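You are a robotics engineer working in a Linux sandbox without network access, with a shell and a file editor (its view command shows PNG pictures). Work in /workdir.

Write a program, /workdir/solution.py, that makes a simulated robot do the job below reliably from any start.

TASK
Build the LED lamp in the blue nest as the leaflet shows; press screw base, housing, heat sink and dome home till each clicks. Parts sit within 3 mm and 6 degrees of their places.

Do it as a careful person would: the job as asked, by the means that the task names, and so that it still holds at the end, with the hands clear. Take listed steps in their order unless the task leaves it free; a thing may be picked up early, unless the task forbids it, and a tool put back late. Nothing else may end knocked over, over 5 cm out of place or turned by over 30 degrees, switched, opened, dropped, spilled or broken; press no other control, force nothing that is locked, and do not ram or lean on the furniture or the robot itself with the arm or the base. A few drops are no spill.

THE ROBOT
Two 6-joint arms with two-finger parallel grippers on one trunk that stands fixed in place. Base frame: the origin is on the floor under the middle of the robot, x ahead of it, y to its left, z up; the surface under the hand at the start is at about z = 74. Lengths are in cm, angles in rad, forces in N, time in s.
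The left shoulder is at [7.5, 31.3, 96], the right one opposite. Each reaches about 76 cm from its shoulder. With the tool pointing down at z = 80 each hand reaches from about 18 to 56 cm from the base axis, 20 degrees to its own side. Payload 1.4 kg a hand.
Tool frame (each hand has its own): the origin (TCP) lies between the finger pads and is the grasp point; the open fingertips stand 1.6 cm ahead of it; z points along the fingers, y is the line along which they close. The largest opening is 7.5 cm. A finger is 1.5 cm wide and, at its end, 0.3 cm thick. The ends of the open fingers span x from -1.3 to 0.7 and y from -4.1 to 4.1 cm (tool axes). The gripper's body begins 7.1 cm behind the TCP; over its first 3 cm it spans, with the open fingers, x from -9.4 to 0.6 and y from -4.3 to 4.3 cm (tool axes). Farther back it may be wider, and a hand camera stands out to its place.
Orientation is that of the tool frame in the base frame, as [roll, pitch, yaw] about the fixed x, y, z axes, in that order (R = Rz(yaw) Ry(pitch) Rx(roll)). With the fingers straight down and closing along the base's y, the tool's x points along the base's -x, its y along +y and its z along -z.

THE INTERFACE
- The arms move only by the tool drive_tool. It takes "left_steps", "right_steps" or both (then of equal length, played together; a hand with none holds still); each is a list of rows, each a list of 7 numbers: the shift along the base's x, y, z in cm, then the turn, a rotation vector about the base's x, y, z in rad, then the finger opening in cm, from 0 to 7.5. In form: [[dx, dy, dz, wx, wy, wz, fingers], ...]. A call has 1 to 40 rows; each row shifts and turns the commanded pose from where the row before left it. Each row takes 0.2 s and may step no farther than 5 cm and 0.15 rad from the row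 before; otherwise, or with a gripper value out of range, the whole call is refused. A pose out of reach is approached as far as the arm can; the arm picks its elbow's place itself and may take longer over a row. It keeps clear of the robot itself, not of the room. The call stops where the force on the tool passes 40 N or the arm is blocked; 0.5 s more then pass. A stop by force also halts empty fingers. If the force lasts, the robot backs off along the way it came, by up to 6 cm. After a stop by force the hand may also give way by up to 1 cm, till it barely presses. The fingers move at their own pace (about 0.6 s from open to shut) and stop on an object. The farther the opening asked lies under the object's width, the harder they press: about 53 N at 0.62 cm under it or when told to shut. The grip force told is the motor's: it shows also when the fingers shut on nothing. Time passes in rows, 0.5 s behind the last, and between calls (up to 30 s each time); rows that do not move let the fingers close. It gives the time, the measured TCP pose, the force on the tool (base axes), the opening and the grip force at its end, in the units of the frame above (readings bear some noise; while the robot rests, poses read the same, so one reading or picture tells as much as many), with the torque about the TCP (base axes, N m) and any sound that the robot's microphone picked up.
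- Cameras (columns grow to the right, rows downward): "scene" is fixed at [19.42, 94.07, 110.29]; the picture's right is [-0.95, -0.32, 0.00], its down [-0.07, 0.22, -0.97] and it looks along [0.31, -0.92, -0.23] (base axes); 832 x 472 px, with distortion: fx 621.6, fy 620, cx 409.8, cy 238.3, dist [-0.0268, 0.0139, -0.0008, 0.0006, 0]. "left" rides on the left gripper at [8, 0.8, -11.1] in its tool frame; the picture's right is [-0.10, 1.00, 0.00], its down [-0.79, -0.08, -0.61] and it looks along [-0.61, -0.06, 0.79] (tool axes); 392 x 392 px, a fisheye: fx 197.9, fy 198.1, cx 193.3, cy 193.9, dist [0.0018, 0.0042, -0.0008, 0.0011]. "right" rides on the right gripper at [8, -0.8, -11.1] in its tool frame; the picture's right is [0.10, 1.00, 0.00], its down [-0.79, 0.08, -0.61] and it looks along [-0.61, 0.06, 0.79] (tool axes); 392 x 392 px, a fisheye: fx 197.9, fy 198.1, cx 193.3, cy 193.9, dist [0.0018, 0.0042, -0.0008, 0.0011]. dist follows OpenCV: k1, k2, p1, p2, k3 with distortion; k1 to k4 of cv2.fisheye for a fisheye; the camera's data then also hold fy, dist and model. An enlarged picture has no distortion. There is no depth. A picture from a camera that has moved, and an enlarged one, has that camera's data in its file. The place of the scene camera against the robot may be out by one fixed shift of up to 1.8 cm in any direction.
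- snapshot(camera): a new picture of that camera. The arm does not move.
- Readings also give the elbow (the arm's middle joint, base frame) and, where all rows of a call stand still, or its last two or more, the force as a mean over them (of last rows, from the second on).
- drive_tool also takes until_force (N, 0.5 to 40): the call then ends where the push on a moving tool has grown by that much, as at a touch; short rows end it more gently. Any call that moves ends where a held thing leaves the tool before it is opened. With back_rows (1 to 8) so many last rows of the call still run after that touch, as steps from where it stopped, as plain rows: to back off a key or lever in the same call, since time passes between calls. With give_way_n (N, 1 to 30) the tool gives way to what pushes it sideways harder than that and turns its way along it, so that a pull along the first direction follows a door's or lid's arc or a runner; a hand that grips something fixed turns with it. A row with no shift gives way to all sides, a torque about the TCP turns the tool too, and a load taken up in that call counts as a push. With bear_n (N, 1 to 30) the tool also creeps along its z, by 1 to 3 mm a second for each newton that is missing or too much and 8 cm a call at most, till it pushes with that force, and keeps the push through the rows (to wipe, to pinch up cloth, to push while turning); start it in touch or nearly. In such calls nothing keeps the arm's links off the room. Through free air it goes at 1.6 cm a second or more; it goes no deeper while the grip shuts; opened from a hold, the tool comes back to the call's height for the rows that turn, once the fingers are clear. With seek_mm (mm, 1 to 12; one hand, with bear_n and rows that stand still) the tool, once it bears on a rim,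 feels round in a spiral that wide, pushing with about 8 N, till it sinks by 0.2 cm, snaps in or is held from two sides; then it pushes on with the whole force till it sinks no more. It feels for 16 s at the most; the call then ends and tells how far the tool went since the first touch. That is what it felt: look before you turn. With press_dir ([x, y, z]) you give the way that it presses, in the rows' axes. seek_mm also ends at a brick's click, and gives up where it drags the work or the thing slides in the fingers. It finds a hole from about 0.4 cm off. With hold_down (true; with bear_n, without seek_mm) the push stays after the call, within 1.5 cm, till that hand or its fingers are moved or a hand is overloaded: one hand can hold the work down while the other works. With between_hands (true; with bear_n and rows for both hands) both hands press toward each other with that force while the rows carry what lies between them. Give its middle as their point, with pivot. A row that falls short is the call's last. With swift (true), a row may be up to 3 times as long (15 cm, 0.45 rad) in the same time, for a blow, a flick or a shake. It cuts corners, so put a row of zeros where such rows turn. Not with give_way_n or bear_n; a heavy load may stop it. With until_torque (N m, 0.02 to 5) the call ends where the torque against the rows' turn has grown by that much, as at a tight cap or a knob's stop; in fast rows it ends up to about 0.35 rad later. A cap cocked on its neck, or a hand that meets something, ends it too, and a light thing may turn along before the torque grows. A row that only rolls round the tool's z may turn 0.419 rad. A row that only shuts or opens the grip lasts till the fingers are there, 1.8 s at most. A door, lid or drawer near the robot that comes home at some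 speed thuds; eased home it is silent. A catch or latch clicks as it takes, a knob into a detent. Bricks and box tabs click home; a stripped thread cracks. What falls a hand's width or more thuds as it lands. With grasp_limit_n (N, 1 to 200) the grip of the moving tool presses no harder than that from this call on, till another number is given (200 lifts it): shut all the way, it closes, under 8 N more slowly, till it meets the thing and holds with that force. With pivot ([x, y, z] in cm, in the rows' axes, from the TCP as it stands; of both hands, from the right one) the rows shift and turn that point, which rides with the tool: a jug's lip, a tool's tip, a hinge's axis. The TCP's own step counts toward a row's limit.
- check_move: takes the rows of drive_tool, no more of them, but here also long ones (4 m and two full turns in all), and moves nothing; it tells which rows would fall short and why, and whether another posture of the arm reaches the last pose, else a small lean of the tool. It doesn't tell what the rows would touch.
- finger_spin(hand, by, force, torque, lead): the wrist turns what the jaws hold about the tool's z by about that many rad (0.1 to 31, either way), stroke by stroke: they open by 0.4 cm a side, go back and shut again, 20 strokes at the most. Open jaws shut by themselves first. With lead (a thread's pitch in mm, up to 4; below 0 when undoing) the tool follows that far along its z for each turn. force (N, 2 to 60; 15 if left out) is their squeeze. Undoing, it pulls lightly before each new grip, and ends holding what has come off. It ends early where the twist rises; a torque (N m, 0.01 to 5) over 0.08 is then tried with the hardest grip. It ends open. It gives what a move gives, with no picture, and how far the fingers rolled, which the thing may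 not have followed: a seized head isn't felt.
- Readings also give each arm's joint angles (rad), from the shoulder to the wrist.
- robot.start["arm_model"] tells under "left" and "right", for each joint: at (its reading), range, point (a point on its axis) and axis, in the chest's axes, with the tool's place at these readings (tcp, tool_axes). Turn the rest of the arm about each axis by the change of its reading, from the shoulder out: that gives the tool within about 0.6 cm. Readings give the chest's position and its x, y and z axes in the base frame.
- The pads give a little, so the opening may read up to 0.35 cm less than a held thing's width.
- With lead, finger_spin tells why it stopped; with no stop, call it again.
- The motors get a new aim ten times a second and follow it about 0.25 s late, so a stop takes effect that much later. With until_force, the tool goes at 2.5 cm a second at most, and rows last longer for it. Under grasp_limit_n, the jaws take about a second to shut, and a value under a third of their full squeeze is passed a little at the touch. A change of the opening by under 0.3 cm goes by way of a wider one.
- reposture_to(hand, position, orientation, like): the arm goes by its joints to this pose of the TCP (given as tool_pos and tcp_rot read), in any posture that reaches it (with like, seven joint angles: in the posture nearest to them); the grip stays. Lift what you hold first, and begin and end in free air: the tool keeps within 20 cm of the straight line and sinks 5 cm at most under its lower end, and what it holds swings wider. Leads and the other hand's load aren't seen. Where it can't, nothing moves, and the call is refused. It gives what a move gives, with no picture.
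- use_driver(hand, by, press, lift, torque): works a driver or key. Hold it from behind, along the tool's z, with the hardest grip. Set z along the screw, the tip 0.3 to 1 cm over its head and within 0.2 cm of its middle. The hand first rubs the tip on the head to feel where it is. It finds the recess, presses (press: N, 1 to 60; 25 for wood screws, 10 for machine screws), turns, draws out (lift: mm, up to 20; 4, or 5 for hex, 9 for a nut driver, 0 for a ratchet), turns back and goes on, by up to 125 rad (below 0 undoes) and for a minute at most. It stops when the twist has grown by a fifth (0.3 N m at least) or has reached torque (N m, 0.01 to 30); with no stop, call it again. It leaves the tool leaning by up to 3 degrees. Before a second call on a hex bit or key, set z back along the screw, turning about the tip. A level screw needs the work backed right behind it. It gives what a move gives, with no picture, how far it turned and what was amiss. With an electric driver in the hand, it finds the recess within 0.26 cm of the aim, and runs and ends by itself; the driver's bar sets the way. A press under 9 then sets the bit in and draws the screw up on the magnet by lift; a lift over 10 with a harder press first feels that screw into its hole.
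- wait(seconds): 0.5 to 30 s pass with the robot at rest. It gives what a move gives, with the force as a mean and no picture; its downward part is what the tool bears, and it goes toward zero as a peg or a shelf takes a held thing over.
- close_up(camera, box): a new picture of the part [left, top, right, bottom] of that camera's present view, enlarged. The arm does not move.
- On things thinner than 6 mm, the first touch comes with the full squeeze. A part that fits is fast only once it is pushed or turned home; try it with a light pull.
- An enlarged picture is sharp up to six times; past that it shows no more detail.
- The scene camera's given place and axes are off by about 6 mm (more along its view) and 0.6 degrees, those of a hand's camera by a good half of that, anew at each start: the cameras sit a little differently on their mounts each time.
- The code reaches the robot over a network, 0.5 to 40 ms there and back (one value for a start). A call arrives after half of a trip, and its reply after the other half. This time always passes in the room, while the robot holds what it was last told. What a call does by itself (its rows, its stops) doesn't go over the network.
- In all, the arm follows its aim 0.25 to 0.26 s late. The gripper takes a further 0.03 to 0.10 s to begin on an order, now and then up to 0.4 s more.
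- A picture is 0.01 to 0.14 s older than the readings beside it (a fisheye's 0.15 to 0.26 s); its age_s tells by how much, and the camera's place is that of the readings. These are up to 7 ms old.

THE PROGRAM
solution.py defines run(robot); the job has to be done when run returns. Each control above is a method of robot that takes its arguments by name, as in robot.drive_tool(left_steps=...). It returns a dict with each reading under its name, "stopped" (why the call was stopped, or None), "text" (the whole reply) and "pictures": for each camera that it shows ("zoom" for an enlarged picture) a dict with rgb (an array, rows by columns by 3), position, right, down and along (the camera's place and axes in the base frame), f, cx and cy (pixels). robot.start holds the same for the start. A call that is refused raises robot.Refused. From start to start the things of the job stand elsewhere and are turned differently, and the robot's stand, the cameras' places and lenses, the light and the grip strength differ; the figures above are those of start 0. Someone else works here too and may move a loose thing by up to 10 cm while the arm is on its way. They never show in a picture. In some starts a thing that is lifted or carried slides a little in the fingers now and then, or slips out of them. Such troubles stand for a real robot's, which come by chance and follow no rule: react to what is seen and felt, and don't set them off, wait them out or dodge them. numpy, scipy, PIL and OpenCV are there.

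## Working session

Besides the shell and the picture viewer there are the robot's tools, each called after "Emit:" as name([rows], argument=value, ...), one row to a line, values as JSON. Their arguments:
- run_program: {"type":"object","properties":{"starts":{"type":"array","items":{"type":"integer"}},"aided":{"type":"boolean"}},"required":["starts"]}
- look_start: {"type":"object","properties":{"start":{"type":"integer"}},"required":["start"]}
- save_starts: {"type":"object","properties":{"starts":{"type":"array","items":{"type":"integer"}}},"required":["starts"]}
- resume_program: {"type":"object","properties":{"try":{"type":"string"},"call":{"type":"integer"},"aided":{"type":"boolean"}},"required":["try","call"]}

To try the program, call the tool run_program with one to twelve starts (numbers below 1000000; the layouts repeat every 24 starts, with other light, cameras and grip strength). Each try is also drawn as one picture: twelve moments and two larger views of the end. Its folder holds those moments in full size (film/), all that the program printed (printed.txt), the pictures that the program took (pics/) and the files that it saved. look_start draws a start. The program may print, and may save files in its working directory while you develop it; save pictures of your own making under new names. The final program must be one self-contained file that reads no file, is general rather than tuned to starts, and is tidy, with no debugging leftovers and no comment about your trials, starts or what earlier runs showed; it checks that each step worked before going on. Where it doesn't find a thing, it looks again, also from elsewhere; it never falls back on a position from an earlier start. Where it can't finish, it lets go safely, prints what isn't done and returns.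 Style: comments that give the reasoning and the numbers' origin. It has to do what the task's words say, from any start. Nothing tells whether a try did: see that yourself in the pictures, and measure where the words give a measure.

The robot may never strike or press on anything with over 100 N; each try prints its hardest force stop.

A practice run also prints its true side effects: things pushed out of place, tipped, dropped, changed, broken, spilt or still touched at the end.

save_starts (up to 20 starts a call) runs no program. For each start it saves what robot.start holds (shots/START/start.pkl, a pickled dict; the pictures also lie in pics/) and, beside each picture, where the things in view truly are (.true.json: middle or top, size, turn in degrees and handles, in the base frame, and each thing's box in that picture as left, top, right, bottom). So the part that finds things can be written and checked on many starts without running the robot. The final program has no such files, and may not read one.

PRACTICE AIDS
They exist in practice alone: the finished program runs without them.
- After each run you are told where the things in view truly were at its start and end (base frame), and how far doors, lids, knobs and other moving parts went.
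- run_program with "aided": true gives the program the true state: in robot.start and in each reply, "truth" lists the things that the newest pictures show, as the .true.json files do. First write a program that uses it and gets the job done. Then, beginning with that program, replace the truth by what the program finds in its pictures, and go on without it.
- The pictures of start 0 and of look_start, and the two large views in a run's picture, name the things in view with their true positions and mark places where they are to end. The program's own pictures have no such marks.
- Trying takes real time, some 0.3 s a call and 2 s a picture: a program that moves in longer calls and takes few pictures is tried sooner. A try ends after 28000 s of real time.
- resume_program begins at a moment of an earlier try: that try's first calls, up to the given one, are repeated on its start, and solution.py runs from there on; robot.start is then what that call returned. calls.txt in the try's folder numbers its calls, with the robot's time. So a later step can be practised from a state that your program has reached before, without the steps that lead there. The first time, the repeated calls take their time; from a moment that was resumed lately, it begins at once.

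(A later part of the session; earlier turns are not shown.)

```bash
cd /workdir/dev && cat src/0_head.py src/1_vision.py src/2_shapes.py
```

```text
"""Builds the LED lamp in the blue nest, in the leaflet's order.

The joint readings are out by millimetres and degrees, while the parts fit with half a
millimetre of play. So every grip and every insertion is steered by sight: the known
shapes of nest and parts are fitted to the edges in close-ups from the hand cameras.
One hand carries a part; the other watches from the side, which gives the depth that
one camera lacks. Lengths are in cm, angles in rad, forces in N.
"""

import time
from contextlib import contextmanager
from dataclasses import dataclass

import cv2
import numpy as np
from numpy.linalg import inv as inverse
from scipy.spatial import ConvexHull
from scipy.spatial.transform import Rotation
# ---------------------------------------------------------------- poses (4 x 4, cm)

UP = np.array([0.0, 0.0, 1.0])


def turn(vector):
    return cv2.Rodrigues(np.array(vector, float))[0]


def turn_vector(matrix):
    return Rotation.from_matrix(matrix).as_rotvec()


def pose(place=(0, 0, 0), axes=None):
    T = np.eye(4)
    T[:3, 3] = place
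    if axes is not None:
        T[:3, :3] = axes
    return T


def apply(T, points):
    return np.asarray(points, float) @ T[:3, :3].T + T[:3, 3]


def unit(v):
    v = np.asarray(v, float)
    return v / np.maximum(np.linalg.norm(v, axis=-1, keepdims=True), 1e-12)


def spun(angle):
    return pose(axes=turn(angle * UP))


def raised(T, height):
    return pose(height * UP) @ T


def heading(T):
    return np.arctan2(T[1, 0], T[0, 0])


def upright(T):
    return pose(T[:3, 3]) @ spun(heading(T))


def wrapped(angle, period=2 * np.pi):
    return (angle + period / 2) % period - period / 2


def ring(radius, height, count=16):
    a = np.arange(count) * 2 * np.pi / count
    return np.c_[radius * np.cos(a), radius * np.sin(a), np.full(count, float(height))]


def difference(A, B):
    """Shift and rotation vector, in the outer frame, that lead from pose B to pose A."""
    return np.r_[A[:3, 3] - B[:3, 3], turn_vector(A[:3, :3] @ B[:3, :3].T)]


def moved(T, step):
    return pose(T[:3, 3] + step[:3], turn(step[3:]) @ T[:3, :3])


# ---------------------------------------------------------------- solids


class Lathe:
    """A solid of revolution. Profile rows are (radius, height, whether an edge shows there)."""

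    def __init__(self, profile, at=(0, 0, 0), outline=True, count=48):
        self.profile = np.array(profile, float)
        self.at = np.array(at, float)
        self.outline = outline
        self.count = count
        self.per_side = np.ceil(np.abs(np.diff(self.profile[:, 1])) / 0.2 - 0.3).astype(int)

    def edges(self, eye):
        """Points and tangents of its sharp rims and of its outline as seen from eye."""
        eye = eye - self.at
        points = [ring(r, z, self.count) for r, z, sharp in self.profile if sharp]
        tangents = [np.cross(UP, ring(1, 0, self.count))] * len(points)
        if self.outline and self.per_side.sum():
            k = np.repeat(np.arange(len(self.per_side)), self.per_side)
            s = np.concatenate([(np.arange(n) + 0.5) / n for n in self.per_side if n])
            dr, dz = (self.profile[k + 1] - self.profile[k])[:, :2].T
            r, z = self.profile[k, 0] + s * dr, self.profile[k, 1] + s * dz
            # The outline lies where the surface normal is square to the line of sight.
            cosine = (r + dr / dz * (eye[2] - z)) / max(np.hypot(eye[0], eye[1]), 1e-6)
            half = np.where(np.abs(cosine) < 0.95, np.arccos(np.clip(cosine, -1, 1)), np.nan)
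            for b in np.arctan2(eye[1], eye[0]) + np.array([half, -half]):
                points.append(np.c_[r * np.cos(b), r * np.sin(b), z])
                tangents.append(unit(np.c_[dr * np.cos(b), dr * np.sin(b), dz]))
        if not points:
            return np.zeros((0, 3)), np.zeros((0, 3))
        return np.vstack(points) + self.at, np.vstack(tangents)

    def depth(self, eye, rays):
        """Distance along each unit ray to the first hit, or infinity."""
        o = eye - self.at
        result = np.full(len(rays), np.inf)
        size = np.hypot(self.profile[:, 0], self.profile[:, 1]).max()
        near = o @ o - (rays @ o) ** 2 < size ** 2
        d = rays[near]
        r0, z0 = self.profile[:-1, 0, None], self.profile[:-1, 1, None]
        dr, dz = np.diff(self.profile[:, 0])[:, None], np.diff(self.profile[:, 1])[:, None]
        dz = np.where(np.abs(dz) < 1e-3, 1e-3, dz)
        # Each profile segment is a cone: dz * radius = u + v * distance.
        u, v = r0 * dz + dr * (o[2] - z0), dr * d[:, 2]
        a = dz ** 2 * (d[:, 0] ** 2 + d[:, 1] ** 2) - v ** 2
        b = dz ** 2 * (d[:, :2] @ o[:2]) - u * v
        c = dz ** 2 * (o[:2] @ o[:2]) - u ** 2
        with np.errstate(invalid="ignore", divide="ignore"):
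            root = np.sqrt(b * b - a * c)
            t = np.array([(-b - root) / a, (-b + root) / a])
            s = (o[2] + t * d[:, 2] - z0) / dz
            result[near] = np.where((s >= 0) & (s <= 1) & (t > 0), t, np.inf).min(axis=(0, 1))
        return result


class Block:
    """A box between two corners. With show=False it only hides what lies behind it."""

    def __init__(self, low, high, show=True, spacing=0.15):
        self.low, self.high = np.array(low, float), np.array(high, float)
        self.counts = (((self.high - self.low) / spacing).astype(int) * show).tolist()

    def edges(self, eye):
        points, tangents = [np.zeros((0, 3))], [np.zeros((0, 3))]
        for axis, n in enumerate(self.counts):
            for corner in ((0, 0), (0, 1), (1, 0), (1, 1)) if n > 1 else ():
                share = np.tile(np.insert(np.array(corner, float), axis, 0), (n, 1))
                share[:, axis] = (np.arange(n) + 1) / (n + 1)
                points.append(self.low + share * (self.high - self.low))
                tangents.append(np.tile(np.eye(3)[axis], (n, 1)))
        return np.vstack(points), np.vstack(tangents)

    def depth(self, eye, rays):
        with np.errstate(invalid="ignore", divide="ignore"):
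            a, b = (self.low - eye) / rays, (self.high - eye) / rays
            enter, leave = np.minimum(a, b).max(axis=1), np.maximum(a, b).min(axis=1)
            return np.where((enter < leave) & (enter > 0), enter, np.inf)


class Slab(Block):
    """A plate with rounded edges: only its outline is sharp in a picture."""

    def __init__(self, low, high, radius):
        super().__init__(np.array(low) + 0.4 * radius, np.array(high) - 0.4 * radius)
        self.core = Block(np.array(low) + radius, np.array(high) - radius, spacing=0.35)
        self.radius = radius

    def edges(self, eye):
        points, tangents = self.core.edges(eye)
        outward = np.sign(points - (self.low + self.high) / 2) * (1 - tangents)
        normal = unit(np.cross(tangents, points - eye))
        normal *= np.sign(np.sum(normal * outward, axis=1))[:, None]
        points = points + self.radius * normal
        points[(normal * outward < -1e-9).any(axis=1)] = np.nan
        return points, tangents


class Hull:
    """A convex solid that only hides what lies behind it."""

    def __init__(self, corners):
        self.faces = np.unique(ConvexHull(corners).equations.round(6), axis=0)

    def hit(self, eye, rays):
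        """Distance along each ray to the solid, and the number of the face that it meets."""
        slope = rays @ self.faces[:, :3].T
        far = -(self.faces[:, :3] @ eye + self.faces[:, 3]) / np.where(slope == 0, 1e-12, slope)
        enter = np.where(slope < 0, far, -np.inf)
        leave = np.where(slope < 0, np.inf, far).min(axis=1)
        first = enter.max(axis=1)
        return np.where((first < leave) & (first > 0), first, np.inf), enter.argmax(axis=1)

    def depth(self, eye, rays):
        return self.hit(eye, rays)[0]


class Wire:
    """A chain of straight edges that hides nothing."""

    def __init__(self, corners):
        corners = np.array(corners, float)
        sides = np.diff(corners, axis=0)
        share = np.linspace(0.15, 0.85, 12)[:, None, None]
        self.points = (corners[:-1] + share * sides).reshape(-1, 3)
        self.tangents = np.tile(unit(sides), (len(share), 1))

    def edges(self, eye):
        return self.points, self.tangents

    def depth(self, eye, rays):
        return np.full(len(rays), np.inf)


# ---------------------------------------------------------------- pictures and fitting


class Node:
    """A pose to be fitted: a camera, or a thing made of solids.

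    shift (cm) and tilt (rad) say how far it may lie from the first guess, as one
    number or one for each axis; with no shift the pose is taken as known.
    """

    def __init__(self, T, solids=(), shift=0.0, tilt=0.0, show=True):
        self.T, self.guess = T.copy(), T.copy()
        self.solids, self.show = solids, show
        self.spread = np.r_[np.ones(3) * shift, np.ones(3) * tilt] + 1e-6
        self.free = np.any(shift)
        self.tally = np.zeros((1, 2))  # for each picture: its edge points borne out, and those in sight

    @property
    def quality(self):
        """The share of its visible edge points that the pictures bear out."""
        matched, seen = self.tally.sum(axis=0)
        return matched / max(seen, 20)

    def edges(self, eye):
        points, tangents = zip(*(solid.edges(apply(inverse(self.T), eye)) for solid in self.solids))
        return apply(self.T, np.vstack(points)), np.vstack(tangents) @ self.T[:3, :3].T

    def depth(self, eye, rays):
        eye, rays = apply(inverse(self.T), eye), rays @ self.T[:3, :3]
        return np.min([solid.depth(eye, rays) for solid in self.solids], axis=0)


def joined(nodes, shift=0.0, tilt=0.0):
    """Several things as one, in the frame of the first."""
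    back = inverse(nodes[0].T)
    return Node(nodes[0].T, [Node(back @ node.T, node.solids) for node in nodes], shift, tilt)


class View:
    """One picture with its lens, and the camera's pose as the robot reads it."""

    def __init__(self, picture):
        self.rgb = np.asarray(picture["rgb"], np.float32)
        self.size = np.array(self.rgb.shape[1::-1])
        self.focal = np.array([picture["f"], picture.get("fy", picture["f"])], float)
        self.middle = np.array([picture["cx"], picture["cy"]], float)
        self.fisheye = picture["dist"] if picture.get("model") == "fisheye" else None
        axes = np.array([picture["right"], picture["down"], picture["along"]], float).T
        self.read = pose(picture["position"], Rotation.from_matrix(axes).as_matrix())

    def _bend(self, angle):
        return 1 + sum(k * angle ** (2 * i + 2) for i, k in enumerate(self.fisheye))

    def pixels(self, points):
        """Where points, given in the camera's frame, lie in the picture."""
        if self.fisheye is None:
            flat = points[..., :2] / np.maximum(points[..., 2:], 1e-3)
        else:
            r = np.maximum(np.linalg.norm(points[..., :2], axis=-1, keepdims=True), 1e-9)
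            angle = np.arctan2(r, points[..., 2:])
            flat = points[..., :2] / r * angle * self._bend(angle)
        return flat * self.focal + self.middle

    def rays(self, pixels):
        flat = (np.asarray(pixels, float) - self.middle) / self.focal
        if self.fisheye is None:
            return unit(np.concatenate([flat, np.ones_like(flat[..., :1])], axis=-1))
        r = angle = np.maximum(np.linalg.norm(flat, axis=-1, keepdims=True), 1e-9)
        for _ in range(3):
            angle = r / self._bend(angle)
        return np.concatenate([flat / r * np.sin(angle), np.cos(angle)], axis=-1)

    def holds(self, pixels, margin=3):
        inside = ((pixels > margin) & (pixels < self.size - 1 - margin)).all(axis=-1)
        if self.fisheye is not None:  # the lit disc ends 1.07 rad off the axis
            inside &= np.linalg.norm((pixels - self.middle) / self.focal, axis=-1) < 1.04
        return inside

    def colours(self, pixels, image=None):
        grid = np.asarray(pixels, np.float32)
        flat = grid.reshape(len(grid), -1, 2)
        image = self.rgb if image is None else image
        values = cv2.remap(image, flat, None, cv2.INTER_LINEAR, borderMode=cv2.BORDER_REPLICATE)
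        return values.reshape(grid.shape[:-1] + image.shape[2:])


def visible_edges(view, camera, thing, things):
    """The thing's edge points in sight: place, pixel and the edge's normal there."""
    eye, back = camera[:3, 3], inverse(camera)
    points, tangents = thing.edges(eye)
    index = np.flatnonzero(view.holds(view.pixels(apply(back, points))))
    for other in things:
        sight = points[index] - eye
        far = np.linalg.norm(sight, axis=1)
        index = index[other.depth(eye, sight / far[:, None]) > far - 0.04]
    points, tangents = points[index], tangents[index]
    pixels = view.pixels(apply(back, points))
    along = unit(view.pixels(apply(back, points + 0.01 * tangents)) - pixels)
    return points, pixels, np.c_[-along[:, 1], along[:, 0]]


def find_steps(view, pixels, normals, reach):
    """Colour steps across each edge point: their offsets (px) and how clear they are (0 to 1)."""
    offsets = np.arange(-reach - 3.0, reach + 4)
    along = np.c_[normals[:, 1], -normals[:, 0]]
    # Averaging along the edge takes the grain out without blurring the step.
    sideways = np.linspace(-3, 3, 5) if view.fisheye is None else np.linspace(-1, 1, 3)
    grid = (pixels[:, None, None] + offsets[None, :, None, None] * normals[:, None, None]
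            + sideways[None, None, :, None] * along[:, None, None])
    line = view.colours(grid).mean(axis=2)
    slope = 0.7 * (line[:, 3:-1] - line[:, 1:-3]) + 0.3 * (line[:, 4:] - line[:, :-4])
    slope = np.linalg.norm(slope, axis=2)
    before, at, after = slope[:, :-2], slope[:, 1:-1], slope[:, 2:]
    peak = (at > before) & (at >= after)
    place = offsets[3:-3] + np.where(
        peak, 0.5 * (after - before) / np.maximum(2 * at - before - after, 1e-6), 0)
    clear = np.maximum(at - 6, 0)  # grain alone gives steps of up to about 6 grey levels
    return place, np.where(peak, clear / (clear + 15), 0)


def match_edges(view, pixels, normals, width):
    """For each edge point, the offset of the likeliest step within about width px, and its weight."""
    place, clear = find_steps(view, pixels, normals, int(2.5 * width + 1))
    score = clear * np.exp(-0.5 * (place / width) ** 2)
    best = score.argmax(axis=1)
    rows = np.arange(len(best))
    score, total = score[rows, best], score.sum(axis=1)
    return place[rows, best], score * score / (total + 0.05), clear[rows, best]


def fit(shots, things, start=0.3):
    """Move the free cameras and things until their edges lie on the pictures' edges.

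    shots are (view, camera) pairs. Edges are first sought about start cm from where
    they are expected, then in an ever narrower band, down to 0.2 mm or about a pixel.
    """
    nodes = [camera for _, camera in shots] + list(things)
    free = [node for node in nodes if node.free]
    slot = {id(node): slice(6 * i, 6 * i + 6) for i, node in enumerate(free)}
    prior = np.concatenate([node.spread for node in free]) ** -2
    bands = np.geomspace(start, 0.02, int(np.log(start / 0.02) / np.log(1.45)) + 2)
    for band in (start, *bands, 0.02):
        normal_matrix = np.diag(prior)
        pull = prior * np.concatenate([difference(node.guess, node.T) for node in free])
        for node in nodes:
            node.tally = np.zeros((len(shots), 2))
        for shot, (view, camera) in enumerate(shots):
            back = inverse(camera.T)
            for thing in things:
                if not thing.show or not (thing.free or camera.free):
                    continue
                points, pixels, normals = visible_edges(view, camera.T, thing, things)
                if len(points) < 3:
                    continue
                # Pixels that an edge moves along its normal for each cm along x, y and z.
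                nudged = view.pixels(apply(back, points[:, None] + 0.01 * np.eye(3)))
                gain = np.einsum("nij,nj->ni", nudged - pixels[:, None], normals) / 0.01
                scale = np.median(np.linalg.norm(gain, axis=1))
                width = max(band * scale, 1.2 if view.fisheye is None else 0.8)
                offset, weight, clear = match_edges(view, pixels, normals, width)
                matched = (np.abs(offset) < max(width, 0.035 * scale)) & (clear > 0.15)
                rows = np.zeros((len(points), len(prior)))
                for node, sign in ((thing, 1), (camera, -1)):
                    node.tally[shot] += matched.sum(), len(points)
                    if node.free:
                        lever = points - node.T[:3, 3]
                        rows[:, slot[id(node)]] = sign * np.c_[gain, np.cross(lever, gain)]
                weight = 0.15 * weight / width ** 2  # neighbouring points share their errors
                normal_matrix += rows.T @ (rows * weight[:, None])
                pull += rows.T @ (weight * offset)
        step = np.linalg.solve(normal_matrix, pull)
        for node in free:
            node.T = moved(node.T, step[slot[id(node)]])


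def edge_field(view, shrink):
    """How clearly an edge runs through each pixel of the shrunk picture, as a vector at twice
    the edge normal's angle, so that light-to-dark and dark-to-light count alike."""
    small = cv2.resize(view.rgb, None, fx=1 / shrink, fy=1 / shrink, interpolation=cv2.INTER_AREA)
    gx, gy = (cv2.Sobel(small, cv2.CV_32F, *order, ksize=3) / 4 for order in ((1, 0), (0, 1)))
    field = np.dstack([(gx * gx - gy * gy).sum(axis=2), 2 * (gx * gy).sum(axis=2)])
    strength = np.maximum(np.sqrt(np.linalg.norm(field, axis=2, keepdims=True)) - 6, 0)
    return cv2.GaussianBlur((unit(field) * strength / (strength + 30)).astype(np.float32), (0, 0), 1.0)


def along_sight(T, camera, reach, step):
    """A pose, and its copies up to reach cm nearer and farther."""
    ray, n = unit((T - camera)[:3, 3]), int(reach / step + 0.01)
    return [pose(k * step * ray) @ T for k in sorted(range(-n, n + 1), key=abs)]


def search(view, camera, solids, guesses, others, reach, grain=0.12):
    """Slide a thing from each guessed pose up to reach cm across the picture, in steps of grain cm.

    Gives the poses of the matches that lie apart in the picture, the best first.
    """
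    eye, back = camera[:3, 3], inverse(camera)
    scale = view.focal[0] / np.linalg.norm(guesses[0][:3, 3] - eye)
    shrink = max(1.0, grain * scale)
    n = int(reach * scale / shrink) + 1
    field = np.pad(edge_field(view, shrink), ((n, n + 1), (n, n + 1), (0, 0)))
    found = []
    for guess in guesses:
        thing = Node(guess, solids)
        points, pixels, normals = visible_edges(view, camera, thing, [thing, *others])
        if len(points) < 15:
            continue
        doubled = np.c_[normals[:, 0] ** 2 - normals[:, 1] ** 2, 2 * normals[:, 0] * normals[:, 1]]
        cells = np.round((pixels + 0.5) / shrink - 0.5).astype(int)
        score = sum(field[v:v + 2 * n + 1, u:u + 2 * n + 1] @ d
                    for (u, v), d in zip(cells, doubled.astype(np.float32))) / len(points)
        peaks = score >= cv2.dilate(score, np.ones((9, 9)))
        centre = apply(back, points.mean(axis=0))
        for cell in np.argwhere(peaks)[np.argsort(-score[peaks])[:6]]:
            ray = view.rays(view.pixels(centre) + shrink * (cell[::-1] - n))
            shift = camera[:3, :3] @ (ray * np.linalg.norm(centre) - centre)
            found.append((score[tuple(cell)], cell, pose(shift) @ guess))
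    found = sorted(found, key=lambda match: -match[0])[:30]
    return [T for i, (_, cell, T) in enumerate(found)
            if all(np.abs(cell - better).max() > 3 for _, better, _ in found[:i])] or guesses[:1]
# ---------------------------------------------------------------- the things of the job
# All sizes were measured in close-ups. A thing's origin is the middle of its foot.

TABLE = 74.0
WORK_AREA = ((18, 72), (-52, 52))  # x and y: from the robot's stand to the end of its reach


def is_green(rgb):
    r, g, b = np.moveaxis(rgb, -1, 0)
    return (g > 1.2 * r + 22) & (g > 0.95 * b)


def is_blue(rgb):
    r, g, b = np.moveaxis(rgb, -1, 0)
    return (b > 1.2 * r + 8) & (b > 1.08 * g)


def is_yellow(rgb):
    r, g, b = np.moveaxis(rgb, -1, 0)
    return (r > 1.25 * b + 25) & (g > 1.1 * b + 15)


def is_black(rgb):
    return rgb.max(axis=-1) < 75


def is_pale(rgb):
    return (rgb.min(axis=-1) > 85) & ~is_green(rgb) & ~is_blue(rgb)


def is_metal(rgb):
    return (rgb[..., 0] > 55) & ~is_green(rgb) & ~is_blue(rgb)


def is_hollow(rgb):
    return is_green(rgb) | is_black(rgb)


@dataclass(eq=False)
class Kind:
    """A thing's shape and looks, and for a part, how it is held and where it goes."""

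    name: str
    solids: list
    radius: float
    height: float
    marks: list = ()  # (points, colour test, share of the points that must pass)
    setting: list = ()  # the like for the table round it, which does not show from everywhere
    keyed: bool = False  # whether its turn about the upright shows in its outline
    widths: tuple = ()  # between the fingers: across its y and, if that differs, across its x
    tips: float = 0.0  # height of the fingertips on it: clear of what it goes into
    squeeze: float = 40.0
    on: "Kind" = None  # the thing that it goes on or into
    seat: float = 0.0  # its height over the nest's foot when it is home
    entry: float = 0.0  # how far above its seat it first can touch
    clicks: bool = False

    @property
    def clear(self):
        """How far the fingers must rise from their grip to pass over it."""
        return self.height - self.tips + 0.3

    def width(self, grip):
        return self.widths[-1 if abs(grip[0, 1]) > 0.7 else 0]

    def bounds(self, margin=0.0):
        r = self.radius + margin
        return np.vstack([ring(r, -margin / 2), ring(r, self.height + margin / 2)])


NEST = Kind(
    "nest",
    [Slab((-5.47, -3.94, -0.06), (5.47, 3.94, 0.81), 0.12),
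     Lathe([(2.4, 0.81, 1), (2.4, 3.4, 1), (1.55, 3.4, 1), (1.35, 3.19, 1), (1.35, 2, 0), (0, 2, 0)]),
     *(Lathe([(0.41, 0.81, 1), (0.41, 0.93, 0), (0.295, 1.04, 1), (0, 1.04, 0)], (x, y, 0), False, 12)
       for x in (-4.545, 4.545) for y in (-3.02, 3.02))],
    radius=6.7, height=3.4, keyed=True, marks=[(ring(2.0, 3.4), is_blue, 0.6)])

BASE = Kind(
    "screw base",
    [Lathe([(1.3, 0.7, 0), (1.3, 2.6, 1), (1.17, 2.6, 1), (1.17, 0.7, 0), (0, 0.7, 0)])],
    radius=1.3, height=2.6, marks=[(ring(1.235, 2.6), is_metal, 0.6)],
    setting=[(ring(1.75, 2.6), is_green, 0.2)],  # unlike the rings in the housing and on the holder
    widths=(2.6,), tips=1.75, on=NEST, seat=2.0, entry=1.0, clicks=True)

# The base's foot is so small that it may come to rest on the cone round it, tipped by 45 degrees.
# Its mouth may then face away, so it is told by its thread.
TIPPED = Kind(
    "tipped screw base",
    [Lathe([(0, 0, 0), (0.48, 0, 1), (0.52, 0.13, 1), (0.85, 0.45, 1), (1.2, 0.72, 1),
            *((1.3 - 0.1 * (k % 2), 0.98 + 0.18 * k, 1) for k in range(9)), (1.3, 2.6, 0)], count=20),
     Lathe([(1.3, 2.6, 1), (1.17, 2.6, 1), (0, 2.6, 0)])],
    radius=1.3, height=2.6, keyed=True, setting=[(ring(2.3, 1.3), is_green, 0.3)])

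HOUSING = Kind(
    "lamp housing",
    [Lathe([(0, 0.07, 0), (1.12, 0.07, 1), (1.12, 0.8, 0), (1.44, 0.8, 1), (1.775, 1.69, 0),
            (2.7, 3.14, 1), (2.7, 4.2, 1), (2.505, 4.2, 1), (2.505, 3.14, 0), (1.35, 1.2, 0),
            (1.35, 2.18, 1), (1.22, 2.18, 1), (1.22, 1, 0), (0, 1, 0)])],
    radius=2.7, height=4.2, marks=[(ring(2.6, 4.2), is_pale, 0.7), (ring(1.9, 4.2), is_metal, 0.7)],
    widths=(5.4,), tips=2.75, on=BASE, seat=3.8, entry=0.8, clicks=True)

SLEEVE = Kind(
    "driver sleeve",
    [Lathe([(0.9, 0, 0), (0.97, 0, 0), (1.04, 0.04, 1), (1.04, 4.3, 0), (0.99, 4.4, 1),
            (0.895, 4.4, 1), (0.895, 0, 0)])],
    radius=1.05, height=4.4, marks=[(ring(0.8, 4.4), is_black, 0.6)],
    widths=(2.1,), tips=3.2, squeeze=25.0, on=HOUSING, seat=4.8, entry=1.2)

BOARD = Kind(
    "driver board",
    [Block((-0.75, -0.08, 0), (0.75, 0.08, 4.25)), Block((-0.4, -0.08, 4.25), (0.4, 0.08, 5.8)),
     Block((-0.375, -0.52, 1.4), (0.375, 0.52, 2.25)),
     *(Lathe([(0, 2.72, 0), (0.25, 2.72, 1), (0.25, 3.76, 1), (0, 3.76, 0)], (0, y, 0), count=12)
       for y in (-0.35, 0.35))],
    radius=0.8, height=5.8, keyed=True, marks=[(ring(0.35, 1.85), is_yellow, 0.2)],
    widths=(0.16, 0.8), tips=4.8, squeeze=25.0, on=SLEEVE, seat=4.8, entry=4.4)

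SINK = Kind(
    "heat sink",
    [Lathe([(1.1, 0.2, 1), (1.3, 0, 0), (2.33, 0, 0), (2.45, 0.12, 1), (2.45, 0.5, 0), (2.7, 0.5, 1),
            (2.7, 1.4, 1), (2.357, 1.4, 1), (2.357, 1.875, 1), (2.243, 2, 1), (1.1, 2, 1),
            (1.1, 0.2, 0)])],
    radius=2.7, height=2.0, marks=[(ring(1.7, 2), is_metal, 0.7), (ring(0.6, 2), is_hollow, 0.6)],
    widths=(5.4,), tips=0.68, on=HOUSING, seat=7.5, entry=1.7, clicks=True)

DIODES = Kind(
    "diode board",
    [Lathe([(0, 0, 0), (2.05, 0, 1), (2.05, 0.16, 1), (0, 0.16, 0)]),
     Block((-0.8, -0.585, 0.16), (0.8, 0.585, 1.055)),
     Block((-0.45, -0.13, 1.055), (0.45, 0.13, 1.056), spacing=0.1)],
    radius=2.05, height=1.06, keyed=True, marks=[(ring(1.6, 0.22, 60), is_yellow, 0.12)],
    widths=(1.17, 1.6), tips=0.35, squeeze=25.0, on=BOARD, seat=9.5, entry=1.1)

DOME = Kind(
    "diffuser dome",
    [Lathe([(0, 0, 0), (2.75, 0, 1),
            *((2.75 * np.cos(a), 1.02 + 2.73 * np.sin(a), 0) for a in np.linspace(0, np.pi / 2, 25))])],
    radius=2.75, height=3.75,
    marks=[(np.vstack([ring(0.6, 3.6), ring(1.6, 3.2)]), is_pale, 0.9)],
    widths=(5.5,), tips=0.3, on=SINK, seat=8.96, entry=0.55, clicks=True)

HOLDER = Kind(
    "parts holder",
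    [Slab((-8.5, -3.2, 0), (8.5, 3.2, 0.8), 0.2), Block((-1.24, -0.62, 0.8), (1.24, 0.62, 2.0)),
     Lathe([(2.0, 0.8, 1), (2.0, 2.0, 1), (1.55, 2.0, 1), (1.39, 1.83, 1), (1.39, 0.8, 0)], (5.38, 0, 0))],
    radius=9.0, height=2.0, keyed=True,
    marks=[([(x, y, 0.8) for x in range(-7, 8, 2) for y in (-2.6, 2.6)], is_pale, 0.6)],
    setting=[([(x, y, 0.4) for x in range(-7, 8, 2) for y in (-4.2, 4.2)], is_green, 0.35)])
ON_HOLDER = {BOARD: pose((0, 0, 0.8)), DIODES: pose((-5.2, 0, 1.8))}

PARTS = (BASE, HOUSING, SLEEVE, BOARD, SINK, DIODES, DOME)  # steps 2 to 8 of the leaflet

# The poses in which each kind may be met over a spot on the table. The thread is too fine
# for a rough search, so each side that the base may lean to is fitted by itself.
STANCES = [*((part, [pose()]) for part in (BASE, HOUSING, SLEEVE, SINK, DOME)),
           (DIODES, [raised(spun(a), ON_HOLDER[DIODES][2, 3]) for a in np.radians(range(0, 180, 15))]),
           *((TIPPED, [pose(0.4 * UP, turn(lean))]) for lean in ring(np.pi / 4, 0, 24))]

# Two pairs of ribs in the sleeve guide the driver board along the sleeve's x.
# Their tops slope in toward the slot.
RIBS = [Hull([(i * x, j * y, z) for x in (0.55, 0.9)
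              for y, z in ((0.13, 0), (0.13, 3.95), (0.33, 4.3), (0.33, 0))])
        for i in (-1, 1) for j in (-1, 1)]

# A finger in the tool frame, with y counted from its pad: cross-sections as
# (z, least x, greatest x, thickness), and its outline as the hand's camera sees it.
FINGER = ((1.6, -0.6, 0.7, 0.3), (-1.35, -3.4, 0.7, 0.8), (-5.2, -9.4, 0.7, 3.0))
FINGER_OUTLINE = ((0.7, 1.55, -3.3), (0.7, 0.77, -1.25), (0.7, 0.29, 1.5), (0.62, 0.0, 1.55),
                  (-0.42, 0.0, 1.55), (-1.55, 0.0, 0.42))
TIP = np.array([0.05, 0.0, 1.55])  # the middle of the fingers' ends
PAD = np.array([-0.05, 0.0, 0.9])  # the middle of the pads' last 1.4 cm


def finger_corners(opening, side, sections=FINGER, margin=0.0):
    return np.array([(x, side * (opening / 2 + y), z + margin) for z, least, most, thick in sections
                     for x in (least - margin, most + margin) for y in (-margin, thick + margin)])


def hand_solids(opening):
    """What the gripper hides, with a margin that keeps its own edges out of a fit."""
    return [Hull(finger_corners(opening, side, FINGER[i:i + 2], 0.07))
            for side in (-1, 1) for i in (0, 1)] + [Block((-9.4, -5, -20), (1, 5, -5.1), show=False)]


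def hand_points(opening):
    """Points all over the hand, to check the room round a grip. The body's span is given;
    its motor, the camera and the camera's stalk were measured in the scene picture."""
    fingers = np.array([finger_corners(opening, side).reshape(3, 4, 3) for side in (-1, 1)])
    share = np.linspace(0, 1, 5)[:, None, None, None, None]
    rails = fingers[:, :-1] + share * np.diff(fingers, axis=1)
    between = (rails[..., :2, :] + rails[..., 2:, :]) / 2
    roots = fingers[:, -1] - 1.2 * UP
    body = [(x, y, z) for x in np.linspace(-9.4, 0.6, 6) for y in np.linspace(-4.3, 4.3, 7) for z in (-7, -8.6)]
    motor = np.vstack([ring(2.9, z, 8) - (4.4, 0, 0) for z in (-11, -13, -15)])
    stalk = [(x, y, -11.5) for x in np.arange(-1, 7, 1.5) for y in (-1.3, 1.3)]
    camera = [(8.5 + x, y, -11.6 + z) for x, z in ((2.3, 0), (-2.3, 0), (0, 2.3), (0, -2.3))
              for y in (-2.4, 0, 2.4)]
    return np.vstack([np.reshape(p, (-1, 3)) for p in (rails, between, roots, body, motor, stalk, camera)])
```

```bash
cd /workdir/dev && cat src/3_arm.py src/4_find.py
```

```text
# ---------------------------------------------------------------- the arms


class Trouble(Exception):
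    """A step did not work out; it may be tried again."""


@contextmanager
def reported():
    """Print a trouble and go on."""
    try:
        yield
    except Trouble as trouble:
        print(f"Trouble: {trouble}.")


def tool_axes(yaw, tilt):
    """Fingers down, then tipped forward by tilt, then turned to face along yaw."""
    return turn(yaw * UP) @ turn((0, -tilt, 0)) @ np.diag([-1.0, 1.0, -1.0])


def facing(tool):
    return wrapped(heading(tool) + np.pi)


def beyond(step, shift, angle):
    """What of a step lies outside these bounds."""
    bounds = np.r_[np.ones(3) * shift, np.ones(3) * angle]
    return step - np.clip(step, -bounds, bounds)


class Arm:
    """One arm: its kinematics, its commanded pose, and how far its readings are out."""

    def __init__(self, robot, side, readings, hear):
        self.robot, self.side, self.readings, self.hear = robot, side, readings, hear
        self.sign = 1 if side == "left" else -1
        model = robot.start["arm_model"][side]
        chest = pose(readings["chest position"], np.array(readings["chest axes"]).T)
        self.real = real = np.linalg.norm(model["axis"], axis=1) > 0.5  # the model lists one joint too many
        self.zero, self.limits = np.array(model["at"])[real], np.array(model["range"])[real]
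        self.pivots = apply(chest, model["point"])[real]
        self.hinges = unit(np.array(model["axis"])[real] @ chest[:3, :3].T)
        axes = Rotation.from_matrix(np.array(model["tool_axes"]).T).as_matrix()
        self.tool_at_zero = chest @ pose(model["tcp"], axes)
        self.lens = View(robot.start["pictures"][side])
        self.mount = inverse(self.read) @ self.lens.read
        self.drift = np.zeros(6)  # from the pose that is read to the true one
        self.drift_at_nest = np.zeros(6)
        self.aim = self.read
        self.fingers = min(self.opening, 7.5)

    @property
    def read(self):
        axes = Rotation.from_euler("xyz", self.readings[self.side + "_tcp_rot"]).as_matrix()
        return pose(self.readings[self.side + "_tool_pos"], axes)

    @property
    def tool(self):
        return moved(self.read, self.drift)

    @property
    def camera(self):
        return self.tool @ self.mount

    @property
    def opening(self):
        return float(self.readings[self.side + "_opening"])

    @property
    def lead(self):
        """How far the command lies beyond the tool: each cm presses with about 4 N."""
        return difference(self.aim, self.read)

    def hand(self):
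        return Node(self.tool, hand_solids(self.opening), show=False)

    def camera_is_at(self, T):
        self.drift = difference(T @ inverse(self.mount), self.read)

    def bearing(self, place):
        return np.arctan2(*(place - self.pivots[0])[1::-1])

    def stretch(self, place):
        return np.linalg.norm((place - self.pivots[0])[:2])

    def _forward(self, angles):
        T, hinges, pivots = np.eye(4), [], []
        for hinge, pivot, angle in zip(self.hinges, self.pivots, angles - self.zero):
            hinges.append(T[:3, :3] @ hinge)
            pivots.append(apply(T, pivot))
            R = turn(hinge * angle)
            T = T @ pose(pivot - R @ pivot, R)
        T = T @ self.tool_at_zero
        return T, np.c_[np.cross(hinges, T[:3, 3] - pivots), hinges].T

    def jacobian(self):
        return self._forward(np.array(self.readings[self.side + "_joint angles"])[self.real])[1]

    def reaches(self, T, margin=0.1):
        """Whether the tool gets to this pose with margin rad to spare in every joint."""
        goal = moved(T, -self.drift)
        low, high = self.limits[:, 0] + margin, self.limits[:, 1] - margin
        low[2] += 0.2 + 2 * margin  # the elbow is straight at 0.24; a margin of 0.2 keeps 2.3 cm of reach
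        angles = np.array([-self.sign * self.bearing(T[:3, 3]), 0.6, 1.6, 0.5, 1.57, 0])
        scale = np.array([1, 1, 1, 20, 20, 20])  # a turn counts as at the hand's length
        for _ in range(30):
            now, jacobian = self._forward(angles)
            error, jacobian = difference(goal, now) * scale, jacobian * scale[:, None]
            if np.linalg.norm(error) < 0.02:
                return True
            step = np.linalg.solve(jacobian.T @ jacobian + np.eye(6), jacobian.T @ error)
            angles = np.clip(angles + step * min(1, 0.5 / np.abs(step).max()), low, high)
        return False

    def aloft(self, T, level):
        """The pose raised to this level, and tipped outward as far as the arm's reach demands."""
        T, axis = raised(T, level - T[2, 3]), turn(self.bearing(T[:3, 3]) * UP) @ (0, -1, 0)
        tipped = [moved(T, np.r_[0, 0, 0, angle * axis]) for angle in (0, 0.08, 0.16, 0.24)]
        return next((T for margin in (0.18, 0.1, 0) for T in tipped if self.reaches(T, margin)), T)

    def _call(self, control, **arguments):
        try:
            reply = getattr(self.robot, control)(**arguments)
        except self.robot.Refused as refusal:
            raise Trouble(f"{control} was refused: {refusal}") from refusal
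        for sound in str(reply.get("heard") or "").replace(",", " ").split():
            self.hear(sound)
        return reply

    def order(self, rows):
        """Add rows of a step and a finger opening to the command; gives them as drive_tool takes them."""
        steps = [[float(value) for value in row] for row in rows]
        self.fingers = steps[-1][6]
        for row in steps:
            self.aim = moved(self.aim, np.array(row[:6]))
        return {self.side + "_steps": steps}

    def drive(self, rows, **options):
        """Play such rows; gives the robot's reply."""
        reply = self._call("drive_tool", **self.order(rows), **options)
        self.readings.update(reply)
        if reply["stopped"]:  # the robot then takes up its command where it stands
            self.aim = self.read
        time.sleep(0.25)  # pictures are this much older than the readings
        return reply

    def step(self, step, pace=2.5, **options):
        """Shift and turn the command, by pace cm a row, easing in and out of long moves."""
        length = max(np.linalg.norm(step[:3]) / pace, np.linalg.norm(step[3:]) / 0.12)
        shares = np.ones(int(np.clip(np.ceil(length), 1, 36)))
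        if length > 1 and pace > 1:
            shares = np.r_[0.25, 0.6, shares[1:], 0.6, 0.25]
        return self.drive([np.r_[step * s, self.fingers] for s in shares / shares.sum()], **options)

    def go(self, T, pace=2.5):
        """Move straight through free air to a true pose."""
        reply = self.step(difference(moved(T, -self.drift), self.aim), pace)
        if reply["stopped"]:
            raise Trouble(f"the {self.side} arm was stopped: {reply['stopped']}")
        if np.linalg.norm(self.lead[:3]) > 3:  # out of reach, or kept clear of the other arm
            self.aim = self.read
            raise Trouble(f"the {self.side} arm fell short")
        self.trim_lead()

    def trim_lead(self):
        """The robot may shorten a command unasked. In free air, friction explains a lead of only this much."""
        self.aim = moved(self.aim, -beyond(self.lead, (0.4, 0.4, 0.75), 0.03))

    def relax(self, lift=0.0):
        """Take the command back to the tool, so that nothing springs away when it comes free."""
        self.step(beyond(-self.lead, 0.15, 0.01) + np.r_[lift * UP, 0, 0, 0], 0.5)

    def set_fingers(self, opening, rows=3, **options):
        widths = np.linspace(self.opening, min(opening, 7.5), rows + 1)[1:]
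        return self.drive([np.r_[np.zeros(6), np.clip(w, 0, 7.5)] for w in widths], **options)

    def open_wide(self):
        if self.opening < 7:
            self.set_fingers(7.5)

    def snapshot(self):
        return View(self._call("snapshot", camera=self.side)["pictures"][self.side])

    def close_up(self, points):
        """A close-up that holds these points, enlarged no more than the six times that are sharp."""
        seen = apply(inverse(self.camera), points)
        pixels = np.clip(self.lens.pixels(seen), 0, self.lens.size)
        low, high = pixels.min(axis=0), pixels.max(axis=0)
        # A close-up is flat, so away from the lens's axis a smaller box fills it.
        least = self.lens.size / 12 * max(unit(seen.mean(axis=0))[2], 0.5)
        half = np.maximum((high - low) / 2, least)
        middle = np.clip((low + high) / 2, half, self.lens.size - half)
        box = [int(round(v)) for v in np.r_[middle - half, middle + half]]
        return View(self._call("close_up", camera=self.side, box=box)["pictures"]["zoom"])


class Steering:
    """Turns a seen error into a step that also takes up the joints' friction and play."""

    # Half of each joint's dead band, measured with the cameras against the nest.
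    SLACK = np.array([5.5, 7.0, 2.0, 1.0, 3.0, 3.0]) / 1000

    def __init__(self, arm):
        self.arm = arm
        self.lead = difference(arm.aim, arm.tool)
        self.taken = np.linalg.solve(arm.jacobian(), arm.lead)

    def toward(self, goal, pace=0.5):
        """Take one step toward this true pose of the tool."""
        jacobian, lead = self.arm.jacobian(), difference(self.arm.aim, self.arm.tool)
        self.taken = np.clip(self.taken + np.linalg.solve(jacobian, lead - self.lead), -self.SLACK, self.SLACK)
        self.lead = lead
        error = difference(goal, self.arm.tool)
        turns = np.linalg.solve(jacobian, error)
        # The wrist moves in jerks of 0.01 rad, so smaller turns are left undone.
        turns[3:] *= np.abs(turns[3:]) > 0.012
        turns[:3] = np.linalg.solve(jacobian[:3, :3], error[:3] - jacobian[:3, 3:] @ turns[3:])
        turns[:3] *= np.abs(turns[:3]) > 0.0005  # a quarter of a millimetre at the tool
        turns[2] -= np.clip(0.4 * turns[2], -0.001, 0.001)  # the elbow overshoots small steps
        way = np.sign(turns)
        turns += way * np.maximum(0.9 * self.SLACK - way * self.taken, 0)
        # Friction alone takes up to 0.5 cm sideways; more would only wind up against a wall.
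        wound = beyond(self.arm.lead, 0.5, 0.05) * (1, 1, 0, 1, 1, 1)
        self.arm.step(jacobian @ turns - wound, pace)
# ---------------------------------------------------------------- recognising things


def spots_on_table(view, camera, known, test):
    """Where patches that pass the colour test lie on the table, the clearest first.

    What the known things hide is left out.
    """
    per_cm = 4
    x, y = (np.arange(low - 8, high + 8, 1 / per_cm) for low, high in WORK_AREA)
    points = np.stack(np.broadcast_arrays(x[:, None], y[None, :], TABLE + 2.0), axis=-1)
    pixels = view.pixels(apply(inverse(camera), points))
    rays = unit(points - camera[:3, 3]).reshape(-1, 3)
    hidden = ~view.holds(pixels)
    for thing in known:
        hidden |= np.isfinite(thing.depth(camera[:3, 3], rays)).reshape(hidden.shape)

    def disc(cm):
        return cv2.getStructuringElement(cv2.MORPH_ELLIPSE, (cm * per_cm + 1,) * 2)

    mask = (test(view.colours(pixels)) & ~hidden).astype(np.uint8)
    # Whatever is over 11 cm wide is furniture: the leaflet, a bin, the floor.
    furniture = cv2.morphologyEx(mask, cv2.MORPH_OPEN, disc(11))
    mask[cv2.dilate(furniture | hidden.astype(np.uint8), disc(2)) > 0] = 0
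    near, wide = (cv2.GaussianBlur(mask.astype(np.float32), (0, 0), cm * per_cm) for cm in (1.3, 4))
    score = near - wide
    score[[0, -1]] = score[:, [0, -1]] = 1
    peaks = (score >= cv2.dilate(score, disc(6))) & (score > 0.05)
    for axis, (low, high) in enumerate(WORK_AREA):
        peaks &= (points[..., axis] > low) & (points[..., axis] < high)
    return points[peaks][np.argsort(-score[peaks])] - 2 * UP


def has_colours(marks, view, camera, T, hands):
    """Whether the picture shows a thing's colours at the right places."""
    for points, test, share in marks:
        points = apply(T, points)
        pixels = view.pixels(apply(inverse(camera), points))
        sight = points - camera[:3, 3]
        clear = view.holds(pixels)
        for hand in hands:
            clear &= hand.depth(camera[:3, 3], unit(sight)) > np.linalg.norm(sight, axis=1)
        if clear.sum() < 4 or test(view.colours(pixels[clear])).mean() < share:
            return False
    return True


def edge_score(view, camera, thing, others):
    """How well the picture's edges run along the thing's, in place and in direction (0 to 1)."""
    _, pixels, normals = visible_edges(view, camera, thing, [thing, *others])
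    if len(pixels) < 20:
        return 0.0
    near = max(1.2, 0.035 * view.focal[0] / np.linalg.norm((thing.T - camera)[:3, 3]))
    offset, _, across = match_edges(view, pixels, normals, 1.2)
    _, _, along = match_edges(view, pixels, normals[:, ::-1] * (1, -1), 1.2)
    return float(np.mean((np.abs(offset) < near) & (across > 0.2) & (across > along)))


def at_level(kind, T, camera, level):
    """Slide a thing along the line of sight to the height at which it stands."""
    sight = apply(T, kind.height / 2 * UP) - camera[:3, 3]
    return pose(sight * np.clip((level - T[2, 3]) / sight[2], -0.25, 0.25)) @ T


def recognise(kind, view, camera, guesses, others, reach, level=None):
    """Look for a thing near the guessed poses. Gives (score, pose); the score is 0 if it is not there.

    With the height at which it stands, the best match will do if its setting fits; without, several are tried.
    """
    marks = kind.marks if level is None else [*kind.marks, *kind.setting]
    found = search(view, camera, kind.solids, guesses, others, reach, max(0.12, kind.radius / 40))
    results = []
    for T in found[:5] if level is None else [at_level(kind, found[0], camera, level)]:
        thing = Node(T, kind.solids, 1.0, (0.02, 0.02, 0.15 * kind.keyed))
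        fit([(view, Node(camera))], [thing, *others], 0.25)
        # Only a wide search can stray to something else, or to where a mere sliver of the thing would show.
        shown, whole = (len(visible_edges(view, camera, thing, [thing, *rest])[0]) for rest in (others, []))
        likely = reach <= 1 or shown > whole / 3 and has_colours(marks, view, camera, thing.T, others)
        results.append((likely * edge_score(view, camera, thing, others), thing.T))
        if results[-1][0] > 0.75:
            break
    return max(results, key=lambda result: result[0])


RIB_TURNS = np.radians(np.arange(0, 180, 2))


def rib_evidence(view, camera, sleeve, hands):
    """For each of RIB_TURNS, how much of the shading in the sleeve's mouth its ribs explain.

    The ribs are black on black, too faint for edges. So each turn is drawn, and the picture
    is fitted with one brightness for each face of a rib over a smoothly shaded wall.
    """
    x, y = np.mgrid[-0.84:0.85:0.03, -0.84:0.85:0.03].reshape(2, -1)
    mouth = np.c_[x, y, np.full_like(x, SLEEVE.height)][np.hypot(x, y) < 0.84]
    points = apply(sleeve, mouth)
    pixels = view.pixels(apply(inverse(camera), points))
    sight = points - camera[:3, 3]
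    eye = apply(inverse(sleeve), camera[:3, 3])
    rays = unit(mouth - eye)
    through = np.linalg.norm((eye - rays * eye[2] / rays[:, 2:])[:, :2], axis=1) < 1.0
    keep = view.holds(pixels) & ~through
    for hand in hands:
        keep &= hand.depth(camera[:3, 3], unit(sight)) > np.linalg.norm(sight, axis=1)
    if keep.sum() < 800:
        return np.zeros(len(RIB_TURNS))
    grey = view.colours(pixels[keep], cv2.GaussianBlur(view.rgb.mean(axis=2), (0, 0), 1.0))
    (x, y, _), rays = mouth[keep].T, rays[keep]
    smooth = np.linalg.qr(np.array([x ** i * y ** j for i in range(5) for j in range(5 - i)]).T)[0]
    grey = grey - smooth @ (smooth.T @ grey)
    evidence = []
    for angle in RIB_TURNS:
        R = turn(angle * UP)
        hits = [rib.hit(eye @ R, rays @ R) for rib in RIBS]
        far = np.array([hit[0] for hit in hits])
        first = np.minimum(far.min(axis=0), 1e3)
        inside = np.linalg.norm((eye + rays * first[:, None])[:, :2], axis=1) < 0.895
        faces = np.array([inside & (depth == first) & (face == k)
                          for rib, (depth, face) in zip(RIBS, hits)
                          for k in np.flatnonzero(rib.faces[:, 2] > 0.1)], float).T
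        faces -= smooth @ (smooth.T @ faces)
        # The sloping tops catch the light: they can only be brighter than the wall.
        lit = np.maximum(faces.T @ grey, 0)
        evidence.append(np.sum(lit ** 2 / (np.sum(faces ** 2, axis=0) + 3)) / (grey @ grey))
    return np.array(evidence)
```

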